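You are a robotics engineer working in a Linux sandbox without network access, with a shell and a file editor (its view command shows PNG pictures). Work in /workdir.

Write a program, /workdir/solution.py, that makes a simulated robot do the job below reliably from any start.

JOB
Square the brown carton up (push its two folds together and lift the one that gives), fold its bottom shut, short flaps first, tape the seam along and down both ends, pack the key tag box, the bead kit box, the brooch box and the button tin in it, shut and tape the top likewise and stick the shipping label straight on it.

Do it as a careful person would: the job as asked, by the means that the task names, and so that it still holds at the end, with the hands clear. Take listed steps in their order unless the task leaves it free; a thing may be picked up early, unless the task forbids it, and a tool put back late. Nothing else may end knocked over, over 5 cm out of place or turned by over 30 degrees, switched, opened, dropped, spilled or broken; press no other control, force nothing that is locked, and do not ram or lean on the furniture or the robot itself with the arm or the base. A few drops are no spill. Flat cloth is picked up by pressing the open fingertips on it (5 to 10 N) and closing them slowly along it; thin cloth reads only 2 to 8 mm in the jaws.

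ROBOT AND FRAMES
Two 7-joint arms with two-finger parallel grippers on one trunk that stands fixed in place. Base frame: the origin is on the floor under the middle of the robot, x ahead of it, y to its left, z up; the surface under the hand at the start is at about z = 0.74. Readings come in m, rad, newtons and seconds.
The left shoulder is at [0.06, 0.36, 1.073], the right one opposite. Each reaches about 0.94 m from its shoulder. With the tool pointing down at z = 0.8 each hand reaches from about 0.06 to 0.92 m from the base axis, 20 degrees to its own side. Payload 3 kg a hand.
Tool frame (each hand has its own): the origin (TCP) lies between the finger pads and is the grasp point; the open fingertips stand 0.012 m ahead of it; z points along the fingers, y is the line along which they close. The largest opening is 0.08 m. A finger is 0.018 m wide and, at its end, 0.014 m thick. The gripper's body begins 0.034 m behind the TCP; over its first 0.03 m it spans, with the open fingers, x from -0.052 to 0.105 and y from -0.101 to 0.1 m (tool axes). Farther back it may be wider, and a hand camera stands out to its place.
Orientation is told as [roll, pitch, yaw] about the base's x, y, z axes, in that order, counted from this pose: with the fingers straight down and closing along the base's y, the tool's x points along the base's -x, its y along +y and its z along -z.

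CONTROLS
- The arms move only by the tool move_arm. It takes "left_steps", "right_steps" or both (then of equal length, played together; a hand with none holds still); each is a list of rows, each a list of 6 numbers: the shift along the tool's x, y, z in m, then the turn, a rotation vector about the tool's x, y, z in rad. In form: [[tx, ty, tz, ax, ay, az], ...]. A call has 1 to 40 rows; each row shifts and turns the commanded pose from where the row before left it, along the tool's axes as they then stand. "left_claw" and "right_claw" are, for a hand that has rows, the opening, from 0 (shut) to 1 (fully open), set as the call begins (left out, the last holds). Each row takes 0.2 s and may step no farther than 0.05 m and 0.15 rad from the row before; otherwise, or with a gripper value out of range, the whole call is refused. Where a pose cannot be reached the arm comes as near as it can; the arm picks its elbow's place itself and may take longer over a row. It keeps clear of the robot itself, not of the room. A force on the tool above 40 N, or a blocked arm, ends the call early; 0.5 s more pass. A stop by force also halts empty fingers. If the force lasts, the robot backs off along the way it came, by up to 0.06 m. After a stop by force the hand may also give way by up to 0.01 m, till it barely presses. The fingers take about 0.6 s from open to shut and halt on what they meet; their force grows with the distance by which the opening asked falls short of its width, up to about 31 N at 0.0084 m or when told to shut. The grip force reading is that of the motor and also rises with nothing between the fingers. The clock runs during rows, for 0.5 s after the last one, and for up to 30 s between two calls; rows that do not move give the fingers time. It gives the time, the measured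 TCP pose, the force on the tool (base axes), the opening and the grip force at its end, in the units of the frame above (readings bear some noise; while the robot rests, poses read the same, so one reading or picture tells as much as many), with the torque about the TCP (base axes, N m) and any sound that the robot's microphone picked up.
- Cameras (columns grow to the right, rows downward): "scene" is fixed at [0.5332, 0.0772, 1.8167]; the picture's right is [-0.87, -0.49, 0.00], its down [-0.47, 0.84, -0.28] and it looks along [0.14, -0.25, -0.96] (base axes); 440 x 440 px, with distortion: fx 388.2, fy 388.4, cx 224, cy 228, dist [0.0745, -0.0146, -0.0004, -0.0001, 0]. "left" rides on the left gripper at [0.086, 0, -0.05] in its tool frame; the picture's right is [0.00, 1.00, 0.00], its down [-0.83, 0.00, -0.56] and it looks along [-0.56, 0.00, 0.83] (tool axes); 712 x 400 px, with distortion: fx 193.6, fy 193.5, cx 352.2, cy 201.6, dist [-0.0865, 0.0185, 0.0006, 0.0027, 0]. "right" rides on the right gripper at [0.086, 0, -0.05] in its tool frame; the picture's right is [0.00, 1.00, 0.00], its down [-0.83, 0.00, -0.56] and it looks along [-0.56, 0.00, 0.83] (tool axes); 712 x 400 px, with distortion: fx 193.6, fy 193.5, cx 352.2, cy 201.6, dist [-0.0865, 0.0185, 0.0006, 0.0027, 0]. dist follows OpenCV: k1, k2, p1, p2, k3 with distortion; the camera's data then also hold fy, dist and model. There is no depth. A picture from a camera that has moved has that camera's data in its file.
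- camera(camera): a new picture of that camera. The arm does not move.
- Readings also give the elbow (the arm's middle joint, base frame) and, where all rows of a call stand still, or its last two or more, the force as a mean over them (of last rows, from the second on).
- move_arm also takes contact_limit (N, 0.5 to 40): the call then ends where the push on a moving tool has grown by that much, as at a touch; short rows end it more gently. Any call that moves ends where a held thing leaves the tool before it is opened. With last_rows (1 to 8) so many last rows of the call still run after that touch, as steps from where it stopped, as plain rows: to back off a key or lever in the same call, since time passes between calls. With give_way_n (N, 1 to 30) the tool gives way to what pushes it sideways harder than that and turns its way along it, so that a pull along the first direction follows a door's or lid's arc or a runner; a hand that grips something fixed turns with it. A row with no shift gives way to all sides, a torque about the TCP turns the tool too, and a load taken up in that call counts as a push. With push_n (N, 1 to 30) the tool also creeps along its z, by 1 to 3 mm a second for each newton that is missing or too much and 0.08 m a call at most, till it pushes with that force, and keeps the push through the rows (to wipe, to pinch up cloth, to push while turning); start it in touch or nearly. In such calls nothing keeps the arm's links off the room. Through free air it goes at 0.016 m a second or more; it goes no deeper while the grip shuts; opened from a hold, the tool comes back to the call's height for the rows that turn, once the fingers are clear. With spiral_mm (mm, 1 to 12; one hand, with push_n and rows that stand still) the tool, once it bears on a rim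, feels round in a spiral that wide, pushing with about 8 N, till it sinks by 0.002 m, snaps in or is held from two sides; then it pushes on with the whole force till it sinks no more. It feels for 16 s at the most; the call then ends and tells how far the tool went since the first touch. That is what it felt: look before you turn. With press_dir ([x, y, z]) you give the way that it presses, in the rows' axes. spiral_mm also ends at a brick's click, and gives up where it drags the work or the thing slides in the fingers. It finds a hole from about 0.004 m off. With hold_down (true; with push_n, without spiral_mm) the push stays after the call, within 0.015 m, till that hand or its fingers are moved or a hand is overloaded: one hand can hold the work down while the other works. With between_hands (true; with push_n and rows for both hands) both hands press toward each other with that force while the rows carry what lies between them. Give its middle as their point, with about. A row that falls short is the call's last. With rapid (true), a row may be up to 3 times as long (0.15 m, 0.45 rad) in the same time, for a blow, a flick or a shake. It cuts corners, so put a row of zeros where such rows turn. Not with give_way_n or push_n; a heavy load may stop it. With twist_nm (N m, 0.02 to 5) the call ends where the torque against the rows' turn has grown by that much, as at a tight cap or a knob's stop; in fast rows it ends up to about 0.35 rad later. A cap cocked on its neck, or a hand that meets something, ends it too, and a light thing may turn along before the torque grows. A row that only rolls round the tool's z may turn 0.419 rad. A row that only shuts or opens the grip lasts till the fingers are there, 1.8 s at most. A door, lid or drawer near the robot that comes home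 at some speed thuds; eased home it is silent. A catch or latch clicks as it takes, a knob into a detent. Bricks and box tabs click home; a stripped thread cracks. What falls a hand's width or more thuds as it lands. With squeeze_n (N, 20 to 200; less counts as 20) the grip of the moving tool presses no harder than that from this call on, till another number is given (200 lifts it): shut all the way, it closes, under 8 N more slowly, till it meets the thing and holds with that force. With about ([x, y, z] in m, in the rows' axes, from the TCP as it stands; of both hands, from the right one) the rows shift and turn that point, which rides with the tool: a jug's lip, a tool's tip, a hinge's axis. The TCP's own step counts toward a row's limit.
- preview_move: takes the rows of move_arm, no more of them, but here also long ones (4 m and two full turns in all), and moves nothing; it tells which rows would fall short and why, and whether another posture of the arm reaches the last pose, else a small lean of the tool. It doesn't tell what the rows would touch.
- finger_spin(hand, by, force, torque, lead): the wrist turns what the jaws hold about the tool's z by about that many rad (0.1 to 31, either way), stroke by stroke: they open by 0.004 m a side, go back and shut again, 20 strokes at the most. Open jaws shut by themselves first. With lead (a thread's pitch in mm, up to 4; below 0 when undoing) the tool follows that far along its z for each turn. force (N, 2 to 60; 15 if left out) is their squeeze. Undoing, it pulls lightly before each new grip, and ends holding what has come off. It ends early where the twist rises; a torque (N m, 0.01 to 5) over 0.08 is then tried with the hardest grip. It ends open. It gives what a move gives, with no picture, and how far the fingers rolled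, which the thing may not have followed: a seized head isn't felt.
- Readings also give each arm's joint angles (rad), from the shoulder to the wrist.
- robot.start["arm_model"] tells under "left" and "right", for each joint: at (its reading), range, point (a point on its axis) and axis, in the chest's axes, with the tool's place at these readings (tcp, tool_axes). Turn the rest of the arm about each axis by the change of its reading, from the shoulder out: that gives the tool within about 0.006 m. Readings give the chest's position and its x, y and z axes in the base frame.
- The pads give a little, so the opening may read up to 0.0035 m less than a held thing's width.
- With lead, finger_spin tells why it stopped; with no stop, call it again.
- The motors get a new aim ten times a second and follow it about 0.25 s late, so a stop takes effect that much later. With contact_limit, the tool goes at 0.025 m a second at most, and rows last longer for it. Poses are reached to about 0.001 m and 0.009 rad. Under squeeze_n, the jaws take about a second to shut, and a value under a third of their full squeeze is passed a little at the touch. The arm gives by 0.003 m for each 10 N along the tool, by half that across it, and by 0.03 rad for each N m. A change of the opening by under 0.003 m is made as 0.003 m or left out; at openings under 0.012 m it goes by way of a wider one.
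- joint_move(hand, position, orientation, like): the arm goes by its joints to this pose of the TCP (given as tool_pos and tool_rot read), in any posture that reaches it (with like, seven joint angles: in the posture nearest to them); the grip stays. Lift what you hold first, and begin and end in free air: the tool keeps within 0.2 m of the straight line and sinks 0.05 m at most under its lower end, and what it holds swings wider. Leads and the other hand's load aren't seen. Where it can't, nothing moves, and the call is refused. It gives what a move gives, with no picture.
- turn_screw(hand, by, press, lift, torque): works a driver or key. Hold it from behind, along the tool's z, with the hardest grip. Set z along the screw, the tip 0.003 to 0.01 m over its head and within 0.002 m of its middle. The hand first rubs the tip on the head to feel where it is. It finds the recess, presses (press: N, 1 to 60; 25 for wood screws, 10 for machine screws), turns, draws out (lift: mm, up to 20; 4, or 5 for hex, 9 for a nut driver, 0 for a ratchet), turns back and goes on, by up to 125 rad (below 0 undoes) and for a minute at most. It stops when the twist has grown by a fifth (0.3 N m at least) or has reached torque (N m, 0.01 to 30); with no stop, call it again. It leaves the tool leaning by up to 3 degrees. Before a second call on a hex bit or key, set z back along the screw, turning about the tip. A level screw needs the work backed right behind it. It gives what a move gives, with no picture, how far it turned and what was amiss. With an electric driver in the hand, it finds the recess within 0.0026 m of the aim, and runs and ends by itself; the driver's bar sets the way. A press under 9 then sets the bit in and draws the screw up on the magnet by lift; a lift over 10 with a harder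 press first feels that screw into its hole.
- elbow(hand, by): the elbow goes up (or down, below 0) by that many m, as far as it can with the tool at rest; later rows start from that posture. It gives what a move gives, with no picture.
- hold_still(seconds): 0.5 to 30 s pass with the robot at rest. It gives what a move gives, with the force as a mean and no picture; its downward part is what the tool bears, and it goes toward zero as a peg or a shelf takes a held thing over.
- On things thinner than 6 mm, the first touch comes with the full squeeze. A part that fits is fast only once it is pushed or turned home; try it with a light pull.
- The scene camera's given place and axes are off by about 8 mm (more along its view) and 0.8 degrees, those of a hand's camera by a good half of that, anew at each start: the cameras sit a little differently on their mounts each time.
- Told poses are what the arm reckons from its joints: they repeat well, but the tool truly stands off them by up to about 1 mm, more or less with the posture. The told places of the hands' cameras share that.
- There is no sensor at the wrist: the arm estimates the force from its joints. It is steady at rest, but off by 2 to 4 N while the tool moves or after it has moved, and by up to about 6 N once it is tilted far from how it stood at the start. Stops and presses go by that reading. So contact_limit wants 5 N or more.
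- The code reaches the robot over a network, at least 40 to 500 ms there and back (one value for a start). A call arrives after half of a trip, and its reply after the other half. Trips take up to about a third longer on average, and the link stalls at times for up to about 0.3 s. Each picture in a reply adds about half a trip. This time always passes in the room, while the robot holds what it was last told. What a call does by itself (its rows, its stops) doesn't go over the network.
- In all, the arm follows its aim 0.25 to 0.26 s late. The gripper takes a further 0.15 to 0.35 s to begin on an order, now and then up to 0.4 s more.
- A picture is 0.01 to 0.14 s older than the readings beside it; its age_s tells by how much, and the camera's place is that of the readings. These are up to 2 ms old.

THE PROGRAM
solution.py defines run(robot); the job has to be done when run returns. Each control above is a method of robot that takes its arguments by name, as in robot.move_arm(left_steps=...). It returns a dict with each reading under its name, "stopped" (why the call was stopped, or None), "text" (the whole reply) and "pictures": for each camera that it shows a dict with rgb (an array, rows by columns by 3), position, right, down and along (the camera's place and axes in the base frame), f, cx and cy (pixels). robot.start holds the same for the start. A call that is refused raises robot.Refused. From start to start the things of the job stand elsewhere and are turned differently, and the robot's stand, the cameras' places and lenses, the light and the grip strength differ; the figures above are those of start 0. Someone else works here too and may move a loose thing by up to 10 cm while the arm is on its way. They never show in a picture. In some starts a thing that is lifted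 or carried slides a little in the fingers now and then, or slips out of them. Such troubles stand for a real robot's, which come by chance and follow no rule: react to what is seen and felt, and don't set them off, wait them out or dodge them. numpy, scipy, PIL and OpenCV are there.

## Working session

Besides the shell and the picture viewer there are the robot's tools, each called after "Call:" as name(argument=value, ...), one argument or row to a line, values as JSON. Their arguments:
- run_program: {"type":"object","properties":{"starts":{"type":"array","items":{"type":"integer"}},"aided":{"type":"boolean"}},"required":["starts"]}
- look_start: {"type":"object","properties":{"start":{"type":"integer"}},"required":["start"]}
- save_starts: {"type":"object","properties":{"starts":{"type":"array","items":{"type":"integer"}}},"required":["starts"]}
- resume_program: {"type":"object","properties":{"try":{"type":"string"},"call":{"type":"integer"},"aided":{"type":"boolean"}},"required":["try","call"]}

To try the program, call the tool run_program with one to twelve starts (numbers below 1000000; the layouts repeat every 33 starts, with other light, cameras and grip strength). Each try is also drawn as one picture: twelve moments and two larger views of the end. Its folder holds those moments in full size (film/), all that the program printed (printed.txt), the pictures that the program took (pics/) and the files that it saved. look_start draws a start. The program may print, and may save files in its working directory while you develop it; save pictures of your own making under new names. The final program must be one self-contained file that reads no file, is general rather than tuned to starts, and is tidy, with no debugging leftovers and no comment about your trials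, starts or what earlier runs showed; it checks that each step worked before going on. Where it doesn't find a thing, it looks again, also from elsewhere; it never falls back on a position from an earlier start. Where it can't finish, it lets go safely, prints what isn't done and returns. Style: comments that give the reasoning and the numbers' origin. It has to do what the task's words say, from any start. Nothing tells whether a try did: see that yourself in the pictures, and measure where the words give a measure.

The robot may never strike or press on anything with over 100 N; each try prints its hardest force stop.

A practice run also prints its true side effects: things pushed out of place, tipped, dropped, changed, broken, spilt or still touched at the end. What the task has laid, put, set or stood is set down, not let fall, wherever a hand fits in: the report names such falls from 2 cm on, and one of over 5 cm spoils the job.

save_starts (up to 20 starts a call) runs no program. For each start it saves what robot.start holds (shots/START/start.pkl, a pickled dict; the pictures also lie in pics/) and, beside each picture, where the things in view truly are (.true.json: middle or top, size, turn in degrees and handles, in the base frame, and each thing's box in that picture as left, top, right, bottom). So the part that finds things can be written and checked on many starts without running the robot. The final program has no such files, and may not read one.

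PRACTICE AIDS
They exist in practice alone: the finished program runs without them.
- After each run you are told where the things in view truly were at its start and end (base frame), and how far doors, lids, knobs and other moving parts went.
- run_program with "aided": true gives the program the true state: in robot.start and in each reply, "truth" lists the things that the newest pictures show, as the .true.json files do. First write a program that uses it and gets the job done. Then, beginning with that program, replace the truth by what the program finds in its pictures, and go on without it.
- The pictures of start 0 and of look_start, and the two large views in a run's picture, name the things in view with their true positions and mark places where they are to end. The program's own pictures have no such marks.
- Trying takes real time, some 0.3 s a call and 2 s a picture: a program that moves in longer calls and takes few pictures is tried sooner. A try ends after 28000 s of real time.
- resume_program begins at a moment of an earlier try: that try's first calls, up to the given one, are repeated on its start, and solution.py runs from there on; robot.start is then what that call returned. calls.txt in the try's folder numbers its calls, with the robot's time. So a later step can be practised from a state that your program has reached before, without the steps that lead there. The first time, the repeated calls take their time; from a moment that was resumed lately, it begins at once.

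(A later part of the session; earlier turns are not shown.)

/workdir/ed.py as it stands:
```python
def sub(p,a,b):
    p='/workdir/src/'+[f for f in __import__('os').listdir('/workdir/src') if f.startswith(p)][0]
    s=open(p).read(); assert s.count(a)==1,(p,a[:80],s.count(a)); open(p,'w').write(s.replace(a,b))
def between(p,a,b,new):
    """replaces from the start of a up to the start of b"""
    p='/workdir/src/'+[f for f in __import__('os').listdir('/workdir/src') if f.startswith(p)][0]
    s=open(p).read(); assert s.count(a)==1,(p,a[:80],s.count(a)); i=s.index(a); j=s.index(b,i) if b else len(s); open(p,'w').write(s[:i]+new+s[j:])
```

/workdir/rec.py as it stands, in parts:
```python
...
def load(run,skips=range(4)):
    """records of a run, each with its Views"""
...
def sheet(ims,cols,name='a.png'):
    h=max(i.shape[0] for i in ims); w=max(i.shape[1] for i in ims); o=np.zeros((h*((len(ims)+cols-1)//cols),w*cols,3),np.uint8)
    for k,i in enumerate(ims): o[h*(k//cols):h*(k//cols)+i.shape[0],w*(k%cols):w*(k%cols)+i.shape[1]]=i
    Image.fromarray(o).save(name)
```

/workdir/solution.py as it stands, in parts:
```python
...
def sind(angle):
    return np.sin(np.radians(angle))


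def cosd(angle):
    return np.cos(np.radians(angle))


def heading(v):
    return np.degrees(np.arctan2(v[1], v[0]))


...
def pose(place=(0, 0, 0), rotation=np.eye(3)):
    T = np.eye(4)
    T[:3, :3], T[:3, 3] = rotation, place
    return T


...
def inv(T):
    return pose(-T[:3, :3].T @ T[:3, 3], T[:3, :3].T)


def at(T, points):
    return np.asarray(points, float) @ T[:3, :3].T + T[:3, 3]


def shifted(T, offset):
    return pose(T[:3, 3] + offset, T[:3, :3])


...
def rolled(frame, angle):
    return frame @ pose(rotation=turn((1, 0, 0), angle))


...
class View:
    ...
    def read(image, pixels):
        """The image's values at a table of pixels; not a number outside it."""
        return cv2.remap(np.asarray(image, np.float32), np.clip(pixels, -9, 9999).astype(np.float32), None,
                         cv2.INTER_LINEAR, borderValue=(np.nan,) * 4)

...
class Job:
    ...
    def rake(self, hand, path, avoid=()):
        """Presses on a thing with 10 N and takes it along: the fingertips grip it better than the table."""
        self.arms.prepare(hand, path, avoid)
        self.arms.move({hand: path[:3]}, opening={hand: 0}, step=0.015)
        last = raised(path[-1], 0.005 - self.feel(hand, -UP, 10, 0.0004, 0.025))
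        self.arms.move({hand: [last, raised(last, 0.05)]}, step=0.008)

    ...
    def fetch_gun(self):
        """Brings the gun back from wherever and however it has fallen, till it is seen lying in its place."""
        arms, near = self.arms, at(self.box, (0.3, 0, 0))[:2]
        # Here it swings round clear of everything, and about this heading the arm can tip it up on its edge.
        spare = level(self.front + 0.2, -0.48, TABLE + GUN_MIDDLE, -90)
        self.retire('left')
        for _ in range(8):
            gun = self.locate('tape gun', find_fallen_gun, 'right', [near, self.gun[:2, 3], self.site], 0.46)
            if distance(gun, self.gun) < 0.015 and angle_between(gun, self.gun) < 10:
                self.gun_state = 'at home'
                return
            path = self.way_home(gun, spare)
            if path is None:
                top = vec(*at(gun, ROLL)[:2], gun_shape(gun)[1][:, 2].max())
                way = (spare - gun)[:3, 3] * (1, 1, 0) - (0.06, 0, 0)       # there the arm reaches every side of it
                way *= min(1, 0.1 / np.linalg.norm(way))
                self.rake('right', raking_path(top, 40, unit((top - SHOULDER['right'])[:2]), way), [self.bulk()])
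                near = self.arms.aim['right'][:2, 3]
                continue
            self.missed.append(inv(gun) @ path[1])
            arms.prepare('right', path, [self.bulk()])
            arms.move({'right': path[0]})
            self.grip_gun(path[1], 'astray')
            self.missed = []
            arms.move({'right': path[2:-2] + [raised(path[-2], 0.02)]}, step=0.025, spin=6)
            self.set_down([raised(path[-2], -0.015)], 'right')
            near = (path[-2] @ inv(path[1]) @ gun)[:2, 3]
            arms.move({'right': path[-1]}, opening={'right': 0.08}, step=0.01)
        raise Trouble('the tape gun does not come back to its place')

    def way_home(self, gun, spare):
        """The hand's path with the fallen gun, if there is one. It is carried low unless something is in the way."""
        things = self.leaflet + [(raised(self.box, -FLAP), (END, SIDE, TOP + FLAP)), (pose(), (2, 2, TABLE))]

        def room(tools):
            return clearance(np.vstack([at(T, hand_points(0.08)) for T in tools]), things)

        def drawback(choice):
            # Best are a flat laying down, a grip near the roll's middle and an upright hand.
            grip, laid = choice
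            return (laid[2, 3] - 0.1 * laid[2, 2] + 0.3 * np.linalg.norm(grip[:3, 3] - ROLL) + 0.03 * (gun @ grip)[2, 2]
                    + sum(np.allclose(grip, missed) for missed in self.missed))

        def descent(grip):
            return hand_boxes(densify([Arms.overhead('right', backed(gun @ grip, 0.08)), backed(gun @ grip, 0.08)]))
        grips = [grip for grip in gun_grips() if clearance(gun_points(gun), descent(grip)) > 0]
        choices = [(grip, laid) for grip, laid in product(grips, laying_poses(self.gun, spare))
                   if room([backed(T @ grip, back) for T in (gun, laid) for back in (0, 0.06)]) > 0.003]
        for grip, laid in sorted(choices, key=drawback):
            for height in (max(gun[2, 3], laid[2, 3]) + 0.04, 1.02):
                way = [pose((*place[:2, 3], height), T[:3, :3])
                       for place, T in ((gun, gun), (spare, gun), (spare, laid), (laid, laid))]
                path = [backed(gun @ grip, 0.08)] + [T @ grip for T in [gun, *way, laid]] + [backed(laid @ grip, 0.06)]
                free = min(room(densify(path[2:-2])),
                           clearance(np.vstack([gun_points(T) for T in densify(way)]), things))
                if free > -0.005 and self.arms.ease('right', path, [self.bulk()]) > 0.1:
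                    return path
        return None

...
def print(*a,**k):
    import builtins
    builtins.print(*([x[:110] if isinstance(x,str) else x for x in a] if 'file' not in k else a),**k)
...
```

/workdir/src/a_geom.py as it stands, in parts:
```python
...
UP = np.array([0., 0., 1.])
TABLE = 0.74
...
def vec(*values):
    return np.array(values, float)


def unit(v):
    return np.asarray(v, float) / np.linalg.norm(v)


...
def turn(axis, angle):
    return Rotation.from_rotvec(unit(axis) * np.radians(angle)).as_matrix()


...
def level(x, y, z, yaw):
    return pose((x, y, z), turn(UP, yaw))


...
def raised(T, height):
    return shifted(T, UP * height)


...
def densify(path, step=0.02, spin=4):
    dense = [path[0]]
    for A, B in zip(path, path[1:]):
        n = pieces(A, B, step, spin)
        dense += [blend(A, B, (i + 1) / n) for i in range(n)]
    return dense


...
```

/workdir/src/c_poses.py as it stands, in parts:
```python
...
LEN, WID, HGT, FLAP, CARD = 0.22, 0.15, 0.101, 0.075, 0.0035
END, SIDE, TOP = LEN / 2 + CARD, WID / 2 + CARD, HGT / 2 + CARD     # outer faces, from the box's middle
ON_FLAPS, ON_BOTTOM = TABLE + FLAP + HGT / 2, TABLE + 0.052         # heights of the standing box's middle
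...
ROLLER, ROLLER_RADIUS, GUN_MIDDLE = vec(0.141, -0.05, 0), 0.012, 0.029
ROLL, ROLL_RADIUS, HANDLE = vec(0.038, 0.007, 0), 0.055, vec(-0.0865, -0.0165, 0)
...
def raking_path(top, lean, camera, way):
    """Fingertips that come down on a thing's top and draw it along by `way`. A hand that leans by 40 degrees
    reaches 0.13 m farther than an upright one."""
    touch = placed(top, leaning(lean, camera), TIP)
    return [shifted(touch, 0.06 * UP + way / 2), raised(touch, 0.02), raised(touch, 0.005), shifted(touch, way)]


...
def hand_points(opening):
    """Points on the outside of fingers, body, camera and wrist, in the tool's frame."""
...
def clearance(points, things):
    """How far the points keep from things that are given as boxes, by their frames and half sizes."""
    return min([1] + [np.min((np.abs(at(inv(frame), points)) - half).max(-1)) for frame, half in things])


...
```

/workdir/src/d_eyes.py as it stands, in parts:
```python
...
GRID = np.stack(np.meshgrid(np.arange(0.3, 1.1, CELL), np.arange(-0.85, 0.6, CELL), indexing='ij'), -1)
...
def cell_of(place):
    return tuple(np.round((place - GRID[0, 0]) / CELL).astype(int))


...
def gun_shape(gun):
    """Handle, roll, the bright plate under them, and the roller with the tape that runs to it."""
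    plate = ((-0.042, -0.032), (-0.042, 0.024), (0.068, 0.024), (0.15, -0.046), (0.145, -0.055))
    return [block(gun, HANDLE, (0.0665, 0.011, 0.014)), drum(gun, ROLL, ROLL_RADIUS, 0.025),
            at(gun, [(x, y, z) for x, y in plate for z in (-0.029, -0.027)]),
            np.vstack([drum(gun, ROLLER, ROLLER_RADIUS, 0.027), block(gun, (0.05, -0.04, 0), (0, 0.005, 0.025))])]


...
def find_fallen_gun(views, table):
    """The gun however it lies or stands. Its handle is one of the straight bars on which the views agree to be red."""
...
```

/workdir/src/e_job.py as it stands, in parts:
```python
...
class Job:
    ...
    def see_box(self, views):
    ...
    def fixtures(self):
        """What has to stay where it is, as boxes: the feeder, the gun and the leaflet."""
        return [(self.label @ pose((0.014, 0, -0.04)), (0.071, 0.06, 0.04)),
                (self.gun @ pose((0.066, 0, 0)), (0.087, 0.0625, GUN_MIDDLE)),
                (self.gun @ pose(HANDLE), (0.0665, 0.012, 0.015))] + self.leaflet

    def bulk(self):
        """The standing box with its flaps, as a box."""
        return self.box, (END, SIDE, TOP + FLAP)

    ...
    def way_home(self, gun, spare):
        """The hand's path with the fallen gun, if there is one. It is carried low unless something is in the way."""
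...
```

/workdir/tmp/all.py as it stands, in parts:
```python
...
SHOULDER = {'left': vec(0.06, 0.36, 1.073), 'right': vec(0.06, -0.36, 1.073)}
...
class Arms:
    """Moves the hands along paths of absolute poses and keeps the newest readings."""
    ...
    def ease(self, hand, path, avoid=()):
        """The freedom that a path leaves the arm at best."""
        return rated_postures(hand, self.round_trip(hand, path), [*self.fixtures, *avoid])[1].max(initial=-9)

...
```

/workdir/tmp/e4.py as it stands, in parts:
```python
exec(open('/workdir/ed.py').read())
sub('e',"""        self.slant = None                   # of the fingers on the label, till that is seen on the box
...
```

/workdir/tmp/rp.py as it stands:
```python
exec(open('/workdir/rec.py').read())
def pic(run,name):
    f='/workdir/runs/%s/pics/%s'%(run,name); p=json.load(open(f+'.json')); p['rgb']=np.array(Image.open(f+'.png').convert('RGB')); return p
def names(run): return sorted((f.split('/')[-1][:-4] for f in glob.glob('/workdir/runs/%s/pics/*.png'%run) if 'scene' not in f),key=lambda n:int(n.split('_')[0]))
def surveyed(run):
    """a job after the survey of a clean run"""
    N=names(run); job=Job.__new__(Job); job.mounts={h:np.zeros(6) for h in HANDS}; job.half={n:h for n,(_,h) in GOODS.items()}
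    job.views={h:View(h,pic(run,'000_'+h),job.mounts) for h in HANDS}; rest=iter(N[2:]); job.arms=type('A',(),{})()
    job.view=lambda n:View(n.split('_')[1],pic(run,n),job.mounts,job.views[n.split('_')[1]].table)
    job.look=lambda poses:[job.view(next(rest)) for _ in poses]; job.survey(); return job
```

View /workdir/tmp/o.png

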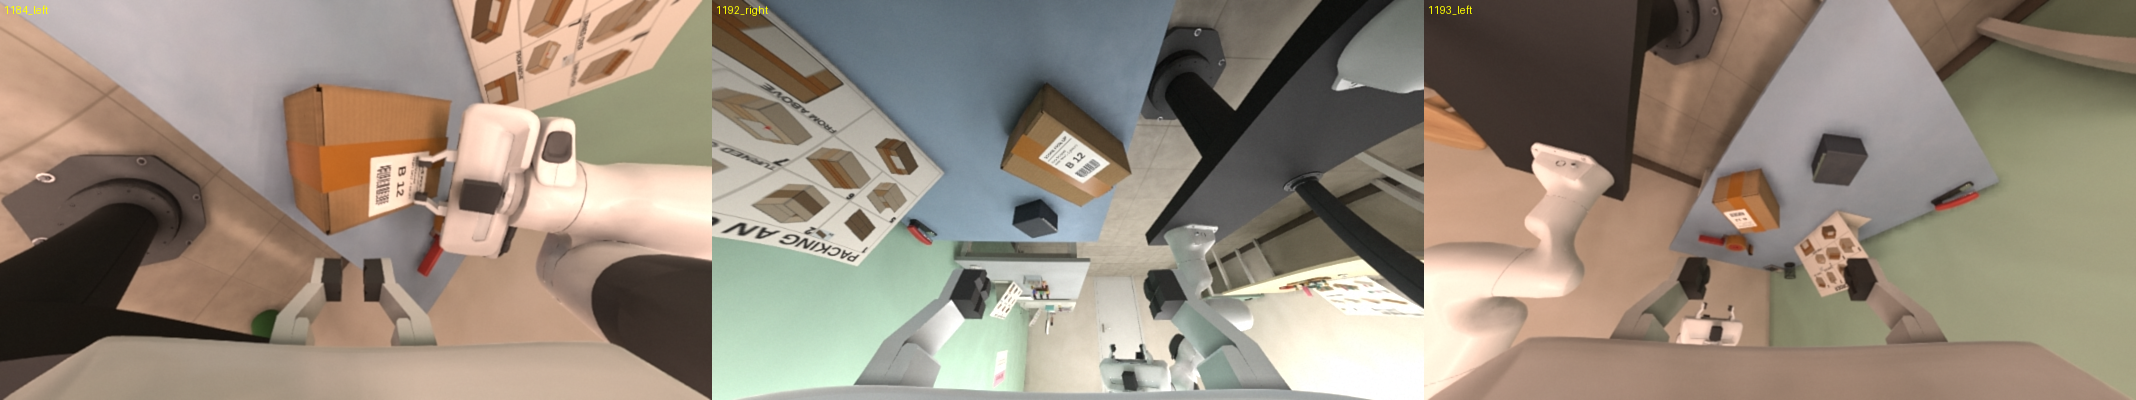

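```bash
cd /workdir; cat src/*.py > solution.py; cp -r src old/src_151; cat > tmp/g116.py <<'EOF'
exec(open('/workdir/tmp/rp.py').read())
run='144_start116'; job=surveyed(run); N=names(run)
print('home',np.round(job.gun[:3,3],3),heading(job.gun[:3,0]),'front',job.front,[ (np.round(at(F,(-.15,0,-.2)),2),h) for F,h in job.leaflet])
trip=[i for i in range(len(N)-2) if all('right' in n for n in N[i:i+3]) and int(N[i].split('_')[0])>200 and int(N[i].split('_')[0])<800]
print([N[i] for i in trip])
print([n for n in N if 200<int(n.split('_')[0])<700])
EOF
python3 tmp/g116.py
```

```text
home [ 0.67  -0.54   0.769] 8.69501598334563 front 0.42 [(array([ 0.96, -0.17,  0.74]), (0.15, np.float64(0.15500000000000014), 0.25))]
['217_right', '372_right', '379_right', '383_right', '388_right', '392_right', '411_right', '417_right', '420_right', '424_right', '429_right', '448_right', '454_right', '457_right', '461_right', '465_right', '469_right', '473_right', '488_right', '491_right', '495_right', '509_right', '513_right', '516_right', '527_right', '532_right', '535_right', '546_right', '550_right', '553_right', '564_right', '568_right', '571_right', '583_right', '587_right', '590_right', '603_right', '626_right', '632_right', '636_right', '640_right', '644_right', '648_right', '651_right', '667_right', '671_right', '675_right', '689_right']
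['210_left', '211_right', '216_left', '217_right', '234_right', '272_right', '273_left', '277_left', '278_right', '293_left', '294_right', '308_left', '309_right', '324_left', '325_right', '338_right', '371_left', '372_right', '379_right', '383_right', '388_right', '392_right', '395_right', '399_right', '410_left', '411_right', '417_right', '420_right', '424_right', '429_right', '433_right', '436_right', '447_left', '448_right', '454_right', '457_right', '461_right', '465_right', '469_right', '473_right', '488_right', '491_right', '495_right', '509_right', '513_right', '516_right', '527_right', '532_right', '535_right', '546_right', '550_right', '553_right', '564_right', '568_right', '571_right', '583_right', '587_right', '590_right', '603_right', '607_right', '610_right', '625_left', '626_right', '632_right', '636_right', '640_right', '644_right', '648_right', '651_right', '667_right', '671_right', '675_right', '689_right', '693_right', '697_right']
```

```bash
cd /workdir; cat > tmp/g116b.py <<'EOF'
exec(open('/workdir/tmp/rp.py').read())
from PIL import ImageDraw
run='144_start116'; job=surveyed(run); N=names(run)
job.arms=Arms.__new__(Arms); job.arms.fixtures=job.fixtures(); job.missed=[]
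job.box=level(0.62,-0.11,ON_FLAPS,-53); job.flaps=vec(88,88,52,52); job.former=[]; job.bottom=0
print(job.see_box([job.view('371_left'),job.view('372_right')])[:3,3],heading(job.box[:3,0]))
spare = level(job.front + 0.2, -0.48, TABLE + GUN_MIDDLE, -90)
ims=[]
for t in ((379,383,388),(392,395,399),(417,420,424),(429,433,436),(454,457,461),(465,469,473),(488,491,495),(509,513,516),(527,532,535),(546,550,553),(564,568,571),(583,587,590),(603,607,610),(632,636,640),(644,648,651),(667,671,675),(689,693,697)):
    V=[job.view('%d_right'%n) for n in t]; F=find_fallen_gun(V,job.table)
    print(t,None if F is None else (np.round(F[:3,3],3),np.round(Rotation.from_matrix(F[:3,:3]).as_euler('ZYX',degrees=True))),flush=True)
    if F is not None: pickle.dump(F,open('/workdir/tmp/gun_%d.pkl'%t[0],'wb'))
    im=Image.fromarray(pic(run,'%d_right'%t[1])['rgb']).resize((534,300)); ImageDraw.Draw(im).text((4,4),str(t[1]),fill=(255,255,0)); ims.append(np.array(im))
sheet(ims[:16],4,'/workdir/tmp/o.png')
EOF
time python3 tmp/g116b.py
```

```text
[ 0.53  -0.202  0.865] -52.876491480081256
(379, 383, 388) (array([ 0.802, -0.223,  0.766]), array([-56.,  -4., 178.]))
(392, 395, 399) (array([ 0.803, -0.22 ,  0.766]), array([-55.,  -3., 179.]))
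(417, 420, 424) (array([ 0.821, -0.198,  0.766]), array([-59.,  -3., 177.]))
(429, 433, 436) (array([ 0.823, -0.194,  0.767]), array([-60.,  -4., 176.]))
(454, 457, 461) (array([ 0.839, -0.177,  0.767]), array([-62.,  -3., 177.]))
(465, 469, 473) (array([ 0.843, -0.173,  0.767]), array([-64.,  -4., 177.]))
(488, 491, 495) (array([ 0.786, -0.229,  0.766]), array([-65.,  -3., 178.]))
(509, 513, 516) (array([ 0.72 , -0.296,  0.766]), array([-66.,  -3., 178.]))
(527, 532, 535) (array([ 0.665, -0.362,  0.766]), array([-78.,  -3., 178.]))
(546, 550, 553) (array([ 0.6  , -0.434,  0.769]), array([-79.,   0., 179.]))
(564, 568, 571) (array([ 0.562, -0.48 ,  0.769]), array([-79.,   1., 180.]))
(583, 587, 590) (array([ 0.562, -0.478,  0.766]), array([-79.,  -3., 179.]))
(603, 607, 610) (array([ 0.561, -0.477,  0.768]), array([-80.,   0., 180.]))
(632, 636, 640) (array([ 0.559, -0.478,  0.771]), array([-80.,   1., 180.]))
(644, 648, 651) (array([ 0.56 , -0.477,  0.769]), array([-80.,   1., 179.]))
(667, 671, 675) (array([ 0.651, -0.405,  0.79 ]), array([-32., -20., -87.]))
(689, 693, 697) (array([ 0.668, -0.538,  0.77 ]), array([15., -0.,  1.]))
real	1m49.697s
user	1m49.297s
sys	0m0.528s
```

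View /workdir/tmp/o.png

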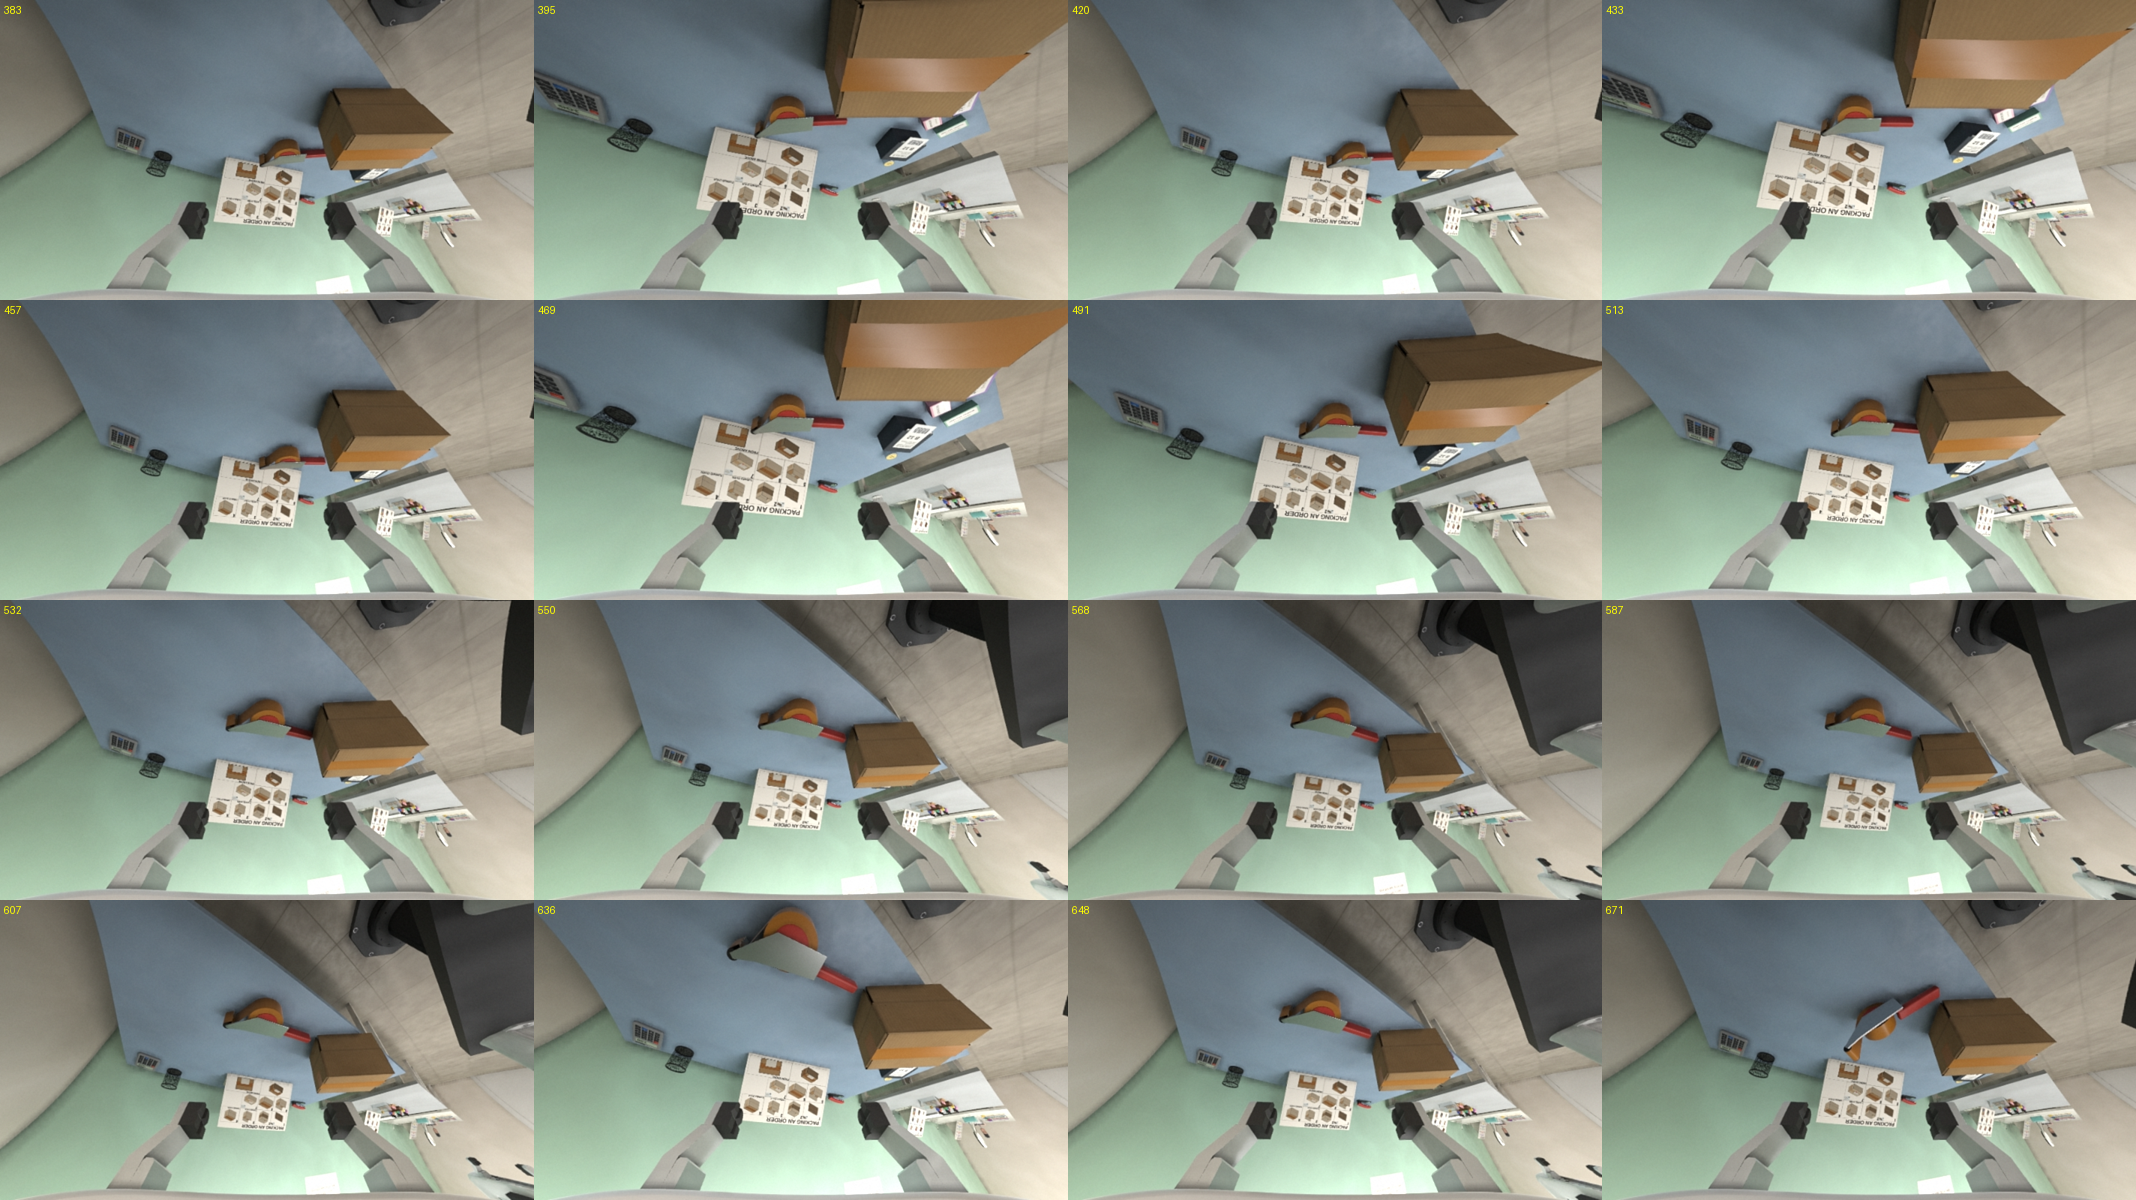

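```bash
cd /workdir; cat > tmp/g116c.py <<'EOF'
import os; os.environ['OMP_NUM_THREADS']=os.environ['OPENBLAS_NUM_THREADS']='1'
exec(open('/workdir/tmp/rp.py').read())
import time
run='144_start116'; job=surveyed(run)
job.arms=Arms.__new__(Arms); job.arms.fixtures=job.fixtures(); job.missed=[]
job.box=level(0.53,-0.202,ON_FLAPS,-53); A=job.arms
print('table y at front+0.2', GRID[cell_of(vec(job.front+0.2,0))[0],:,1][job.table[cell_of(vec(job.front+0.2,0))[0]]][[0,-1]])
spare = level(job.front + 0.2, -0.48, TABLE + GUN_MIDDLE, -90)
things = job.leaflet + [(raised(job.box, -FLAP), (END, SIDE, TOP + FLAP))]
for k in (392,429,465,488,509):
    gun=pickle.load(open('/workdir/tmp/gun_%d.pkl'%k,'rb'))
    top = vec(*at(gun, ROLL)[:2], gun_shape(gun)[1][:, 2].max())
    way = (spare - gun)[:3, 3] * (1, 1, 0) - (0.06, 0, 0); way *= min(1, 0.1 / np.linalg.norm(way))
    o=''
    for lean in (40,25,10):
        for by in (0,25,50,75):
            p=raking_path(top,lean,(turn(UP,by)@unit((top-SHOULDER['right'])*(1,1,0)))[:2],way)
            o+=' %d/%d: %.3f %.2f |'%(lean,by,clearance(np.vstack([at(T,hand_points(0)) for T in densify(p)]),things),A.ease('right',p,[job.bulk()]))
    print(k,o)
for k in (527,546,564):
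    gun=pickle.load(open('/workdir/tmp/gun_%d.pkl'%k,'rb'))
    for y in (-0.48,-0.56):
        t=time.time(); p=job.way_home(gun,level(job.front + 0.2, y, TABLE + GUN_MIDDLE, -90)); print(k,y,p is not None,'%.0fs'%(time.time()-t),flush=True)
EOF
time python3 tmp/g116c.py
```

```text
table y at front+0.2 [-0.85   0.455]
392  40/0: -0.008 -0.10 | 40/25: 0.003 -0.11 | 40/50: 0.021 0.08 | 40/75: 0.034 0.36 | 25/0: 0.011 -0.23 | 25/25: 0.009 -0.14 | 25/50: 0.019 0.05 | 25/75: 0.026 0.23 | 10/0: 0.034 -0.12 | 10/25: 0.014 -0.09 | 10/50: 0.016 0.02 | 10/75: 0.021 0.08 |
429  40/0: 0.006 -0.25 | 40/25: 0.002 -0.16 | 40/50: 0.018 0.07 | 40/75: 0.034 0.32 | 25/0: 0.025 -0.23 | 25/25: 0.006 -0.17 | 25/50: 0.020 0.04 | 25/75: 0.025 0.22 | 10/0: 0.048 -0.07 | 10/25: 0.013 -0.15 | 10/50: 0.025 0.04 | 10/75: 0.017 0.09 |
465  40/0: 0.017 -0.20 | 40/25: 0.003 -0.22 | 40/50: 0.027 0.07 | 40/75: 0.027 0.25 | 25/0: 0.034 -0.23 | 25/25: 0.010 -0.17 | 25/50: 0.027 0.04 | 25/75: 0.026 0.21 | 10/0: 0.041 -0.02 | 10/25: 0.036 -0.12 | 10/50: 0.025 0.03 | 10/75: 0.023 -0.92 |
488  40/0: -0.015 -0.07 | 40/25: -0.005 -0.11 | 40/50: 0.013 0.05 | 40/75: 0.026 0.33 | 25/0: -0.004 -0.22 | 25/25: 0.002 -0.15 | 25/50: 0.011 0.00 | 25/75: 0.019 0.18 | 10/0: 0.010 -0.18 | 10/25: 0.007 -0.11 | 10/50: 0.009 -0.03 | 10/75: 0.011 0.03 |
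509  40/0: -0.019 -0.02 | 40/25: -0.002 0.15 | 40/50: 0.014 0.04 | 40/75: 0.034 0.35 | 25/0: -0.006 -0.12 | 25/25: 0.001 -0.08 | 25/50: 0.010 -0.00 | 25/75: 0.024 0.19 | 10/0: 0.009 -0.12 | 10/25: 0.006 -0.08 | 10/50: 0.006 -0.02 | 10/75: 0.014 0.04 |
527 -0.48 False 0s
527 -0.56 False 0s
546 -0.48 False 0s
546 -0.56 False 0s
564 -0.48 False 1s
564 -0.56 False 1s
real	0m10.883s
user	0m10.740s
sys	0m0.124s
```

```bash
cd /workdir; cat > tmp/e5.py <<'EOF'
exec(open('/workdir/ed.py').read())
sub('e',"""        spare = level(self.front + 0.2, -0.48, TABLE + GUN_MIDDLE, -90)
""","""        spare = level(self.front + 0.2, min(-0.48, self.box[1, 3] - 0.36), TABLE + GUN_MIDDLE, -90)
""")
between('e',"""                top = vec(*at(gun, ROLL)[:2]""","""                near = self.arms.aim['right'][:2, 3]""","""                self.rake('right', self.way_out(gun, spare), [self.bulk()])
""")
sub('e',"""    def way_home(self, gun, spare):
        \"\"\"The hand's path with the fallen gun, if there is one. It is carried low unless something is in the way.\"\"\"
        things = self.leaflet + [(raised(self.box, -FLAP), (END, SIDE, TOP + FLAP)), (pose(), (2, 2, TABLE))]
""","""    def obstacles(self):
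        \"\"\"What may be near a fallen gun, as boxes: the leaflet, the carton with its upper flaps down, and the table.\"\"\"
        return self.leaflet + [(raised(self.box, -FLAP), (END, SIDE, TOP + FLAP)), (pose(), (2, 2, TABLE))]

    def way_out(self, gun, spare):
        \"\"\"The hand's path that rakes the fallen gun toward the spare place, from the side that leaves most room.\"\"\"
        top = vec(*at(gun, ROLL)[:2], gun_shape(gun)[1][:, 2].max())
        way = (spare - gun)[:3, 3] * (1, 1, 0) - (0.06, 0, 0)       # there the arm reaches every side of it
        way *= min(1, 0.1 / np.linalg.norm(way))

        def merit(path):
            room = clearance(np.vstack([at(T, hand_points(0)) for T in densify(path)]), self.obstacles())
            return min(15 * room, self.arms.ease('right', path, [self.bulk()]), 0.25)
        outward = heading(top - SHOULDER['right'])
        return max((raking_path(top, lean, (cosd(outward + by), sind(outward + by)), way)
                    for lean in (40, 20) for by in (0, 25, -25, 50, -50, 75, 100)), key=merit)

    def way_home(self, gun, spare):
        \"\"\"The hand's path with the fallen gun, if there is one. It is carried low unless something is in the way.\"\"\"
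        things = self.obstacles()
""")
EOF
python3 tmp/e5.py; cat src/*.py > solution.py; cat > tmp/g116d.py <<'EOF'
import os; os.environ['OMP_NUM_THREADS']=os.environ['OPENBLAS_NUM_THREADS']='1'
exec(open('/workdir/tmp/rp.py').read())
import time
seen={}
for f in sorted(glob.glob('/workdir/runs/1[23]*/state_02.pkl')):
    d=pickle.load(open(f,'rb'))['job']; i=cell_of(vec(d['front']+0.2,0))[0]
    seen[int(f.split('start')[1].split('/')[0])%33]=(round(GRID[i,:,1][d['table'][i]][0],2),d['site'].round(2).tolist())
print(sorted(seen.items()))
run='144_start116'; job=surveyed(run)
job.arms=Arms.__new__(Arms); job.arms.fixtures=job.fixtures(); job.missed=[]
job.box=level(0.53,-0.202,ON_FLAPS,-53); A=job.arms
spare = level(job.front + 0.2, -0.562, TABLE + GUN_MIDDLE, -90)
gun=pickle.load(open('/workdir/tmp/gun_392.pkl','rb'))
for k in range(8):
    t=time.time(); p=job.way_home(gun,spare)
    print(np.round(gun[:3,3],3),'home' if p else 'rake',end=' ')
    if p: print(np.round((p[-2]@inv(p[1])@gun)[:3,3],3)); break
    p=job.way_out(gun,spare); print(np.round(p[0][:3,2],2),'%.3f %.2f'%(clearance(np.vstack([at(T,hand_points(0)) for T in densify(p)]),job.obstacles()),A.ease('right',p,[job.bulk()])),'%.0fs'%(time.time()-t),flush=True)
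    gun=shifted(gun,(p[-1]-p[-2])[:3,3]*(0.9,0.9,0))
for yaw in (-60,-80,-100):
    gun=level(0.562,-0.562,0.768,yaw)@rolled(np.eye(4),180); p=job.way_home(gun,spare); print(yaw,p and np.round((p[-2]@inv(p[1])@gun)[:3],2).tolist())
EOF
time python3 tmp/g116d.py
```

```text
[(4, (np.float64(-0.85), [0.54, -0.09])), (5, (np.float64(-0.8), [0.61, -0.06])), (6, (np.float64(-0.85), [0.59, -0.11])), (8, (np.float64(-0.85), [0.55, -0.14])), (10, (np.float64(-0.85), [0.61, -0.1])), (12, (np.float64(-0.8), [0.62, -0.11])), (13, (np.float64(-0.85), [0.55, -0.11])), (14, (np.float64(-0.85), [0.56, -0.13])), (15, (np.float64(-0.85), [0.62, -0.11])), (16, (np.float64(-0.85), [0.59, -0.11])), (17, (np.float64(-0.85), [0.53, -0.2])), (19, (np.float64(-0.85), [0.6, -0.11])), (20, (np.float64(-0.85), [0.55, -0.11])), (21, (np.float64(-0.84), [0.62, -0.11])), (23, (np.float64(-0.84), [0.54, -0.15])), (25, (np.float64(-0.85), [0.62, -0.11])), (26, (np.float64(-0.85), [0.62, -0.11])), (27, (np.float64(-0.8), [0.52, -0.08])), (28, (np.float64(-0.85), [0.62, -0.11])), (29, (np.float64(-0.85), [0.56, -0.11])), (30, (np.float64(-0.85), [0.59, -0.11])), (31, (np.float64(-0.85), [0.56, -0.11])), (32, (np.float64(-0.85), [0.57, -0.13]))]
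[ 0.803 -0.22   0.766] rake [ 0.08  0.64 -0.77] 0.036 0.36 3s
[ 0.751 -0.293  0.766] rake [ 0.14  0.63 -0.77] 0.052 0.44 1s
[ 0.699 -0.366  0.766] rake [ 0.21  0.61 -0.77] 0.056 0.53 1s
[ 0.647 -0.44   0.766] rake [ 0.63 -0.12 -0.77] 0.051 0.40 1s
[ 0.595 -0.513  0.766] home [ 0.704 -0.528  0.822]
-60 [[0.61, -0.29, 0.74, 0.7], [-0.61, 0.41, 0.67, -0.53], [-0.5, -0.86, 0.08, 0.82]]
-80 [[0.61, -0.29, 0.74, 0.7], [-0.61, 0.41, 0.67, -0.53], [-0.5, -0.86, 0.08, 0.82]]
-100 [[-0.0, 1.0, 0.0, 0.62], [1.0, 0.0, 0.0, -0.56], [0.0, 0.0, -1.0, 0.77]]
real	0m18.454s
user	0m18.265s
sys	0m0.104s
```

```bash
cd /workdir; cat src/*.py > solution.py; rm -rf old/src_151; cp -r src old/src_151; python3 -m pyflakes solution.py 2>&1 | head; awk 'length>120' solution.py; python3 -c "import ast;ast.parse(open('solution.py').read())"; grep -n "on_feeder\|find_stuck_label" tmp/world.py | head; diff old/src_144/e_job.py src/e_job.py | grep -c '^[<>]'
```

```text
python3.13: No module named pyflakes
37:    global JOB,find_good,find_gun,find_label,taped,in_box,on_feeder,find_stuck_label
50:    find_good=lambda v,t,n,h:job.goods[n]; find_gun=lambda v,t:job.gun; find_label=lambda v,t:job.label; on_feeder=lambda *a:False; find_stuck_label=lambda v,g:g
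76
```

```bash
cd /workdir/tmp; sed -i 's/global JOB,find_good/global on_box,JOB,find_good/; s/on_feeder=lambda \*a:False;/on_feeder=lambda *a:False; on_box=lambda *a:True;/' world.py; time python3 world.py 1 10 1 19 25 2>&1 | tail -12 | cut -c1-220; cd ..; cmp <(cat src/*.py) solution.py && echo clean
```

```text
== 19/1 site [ 0.6  -0.11] but(0.73,0.20) key(0.64,0.26) bro(0.48,0.28)  (28s)
     peel_label<stick_label l/feeder -0.007
     pinch_label<peel_label l/feeder 0.002
== 25/1 site [ 0.62 -0.11] but(0.79,0.32) bro(0.74,0.20) bea(0.59,0.24) key(0.70,0.30)  (29s)
     peel_label<stick_label l/feeder -0.004
clean
real	0m29.348s
user	0m56.867s
sys	0m0.085s
```

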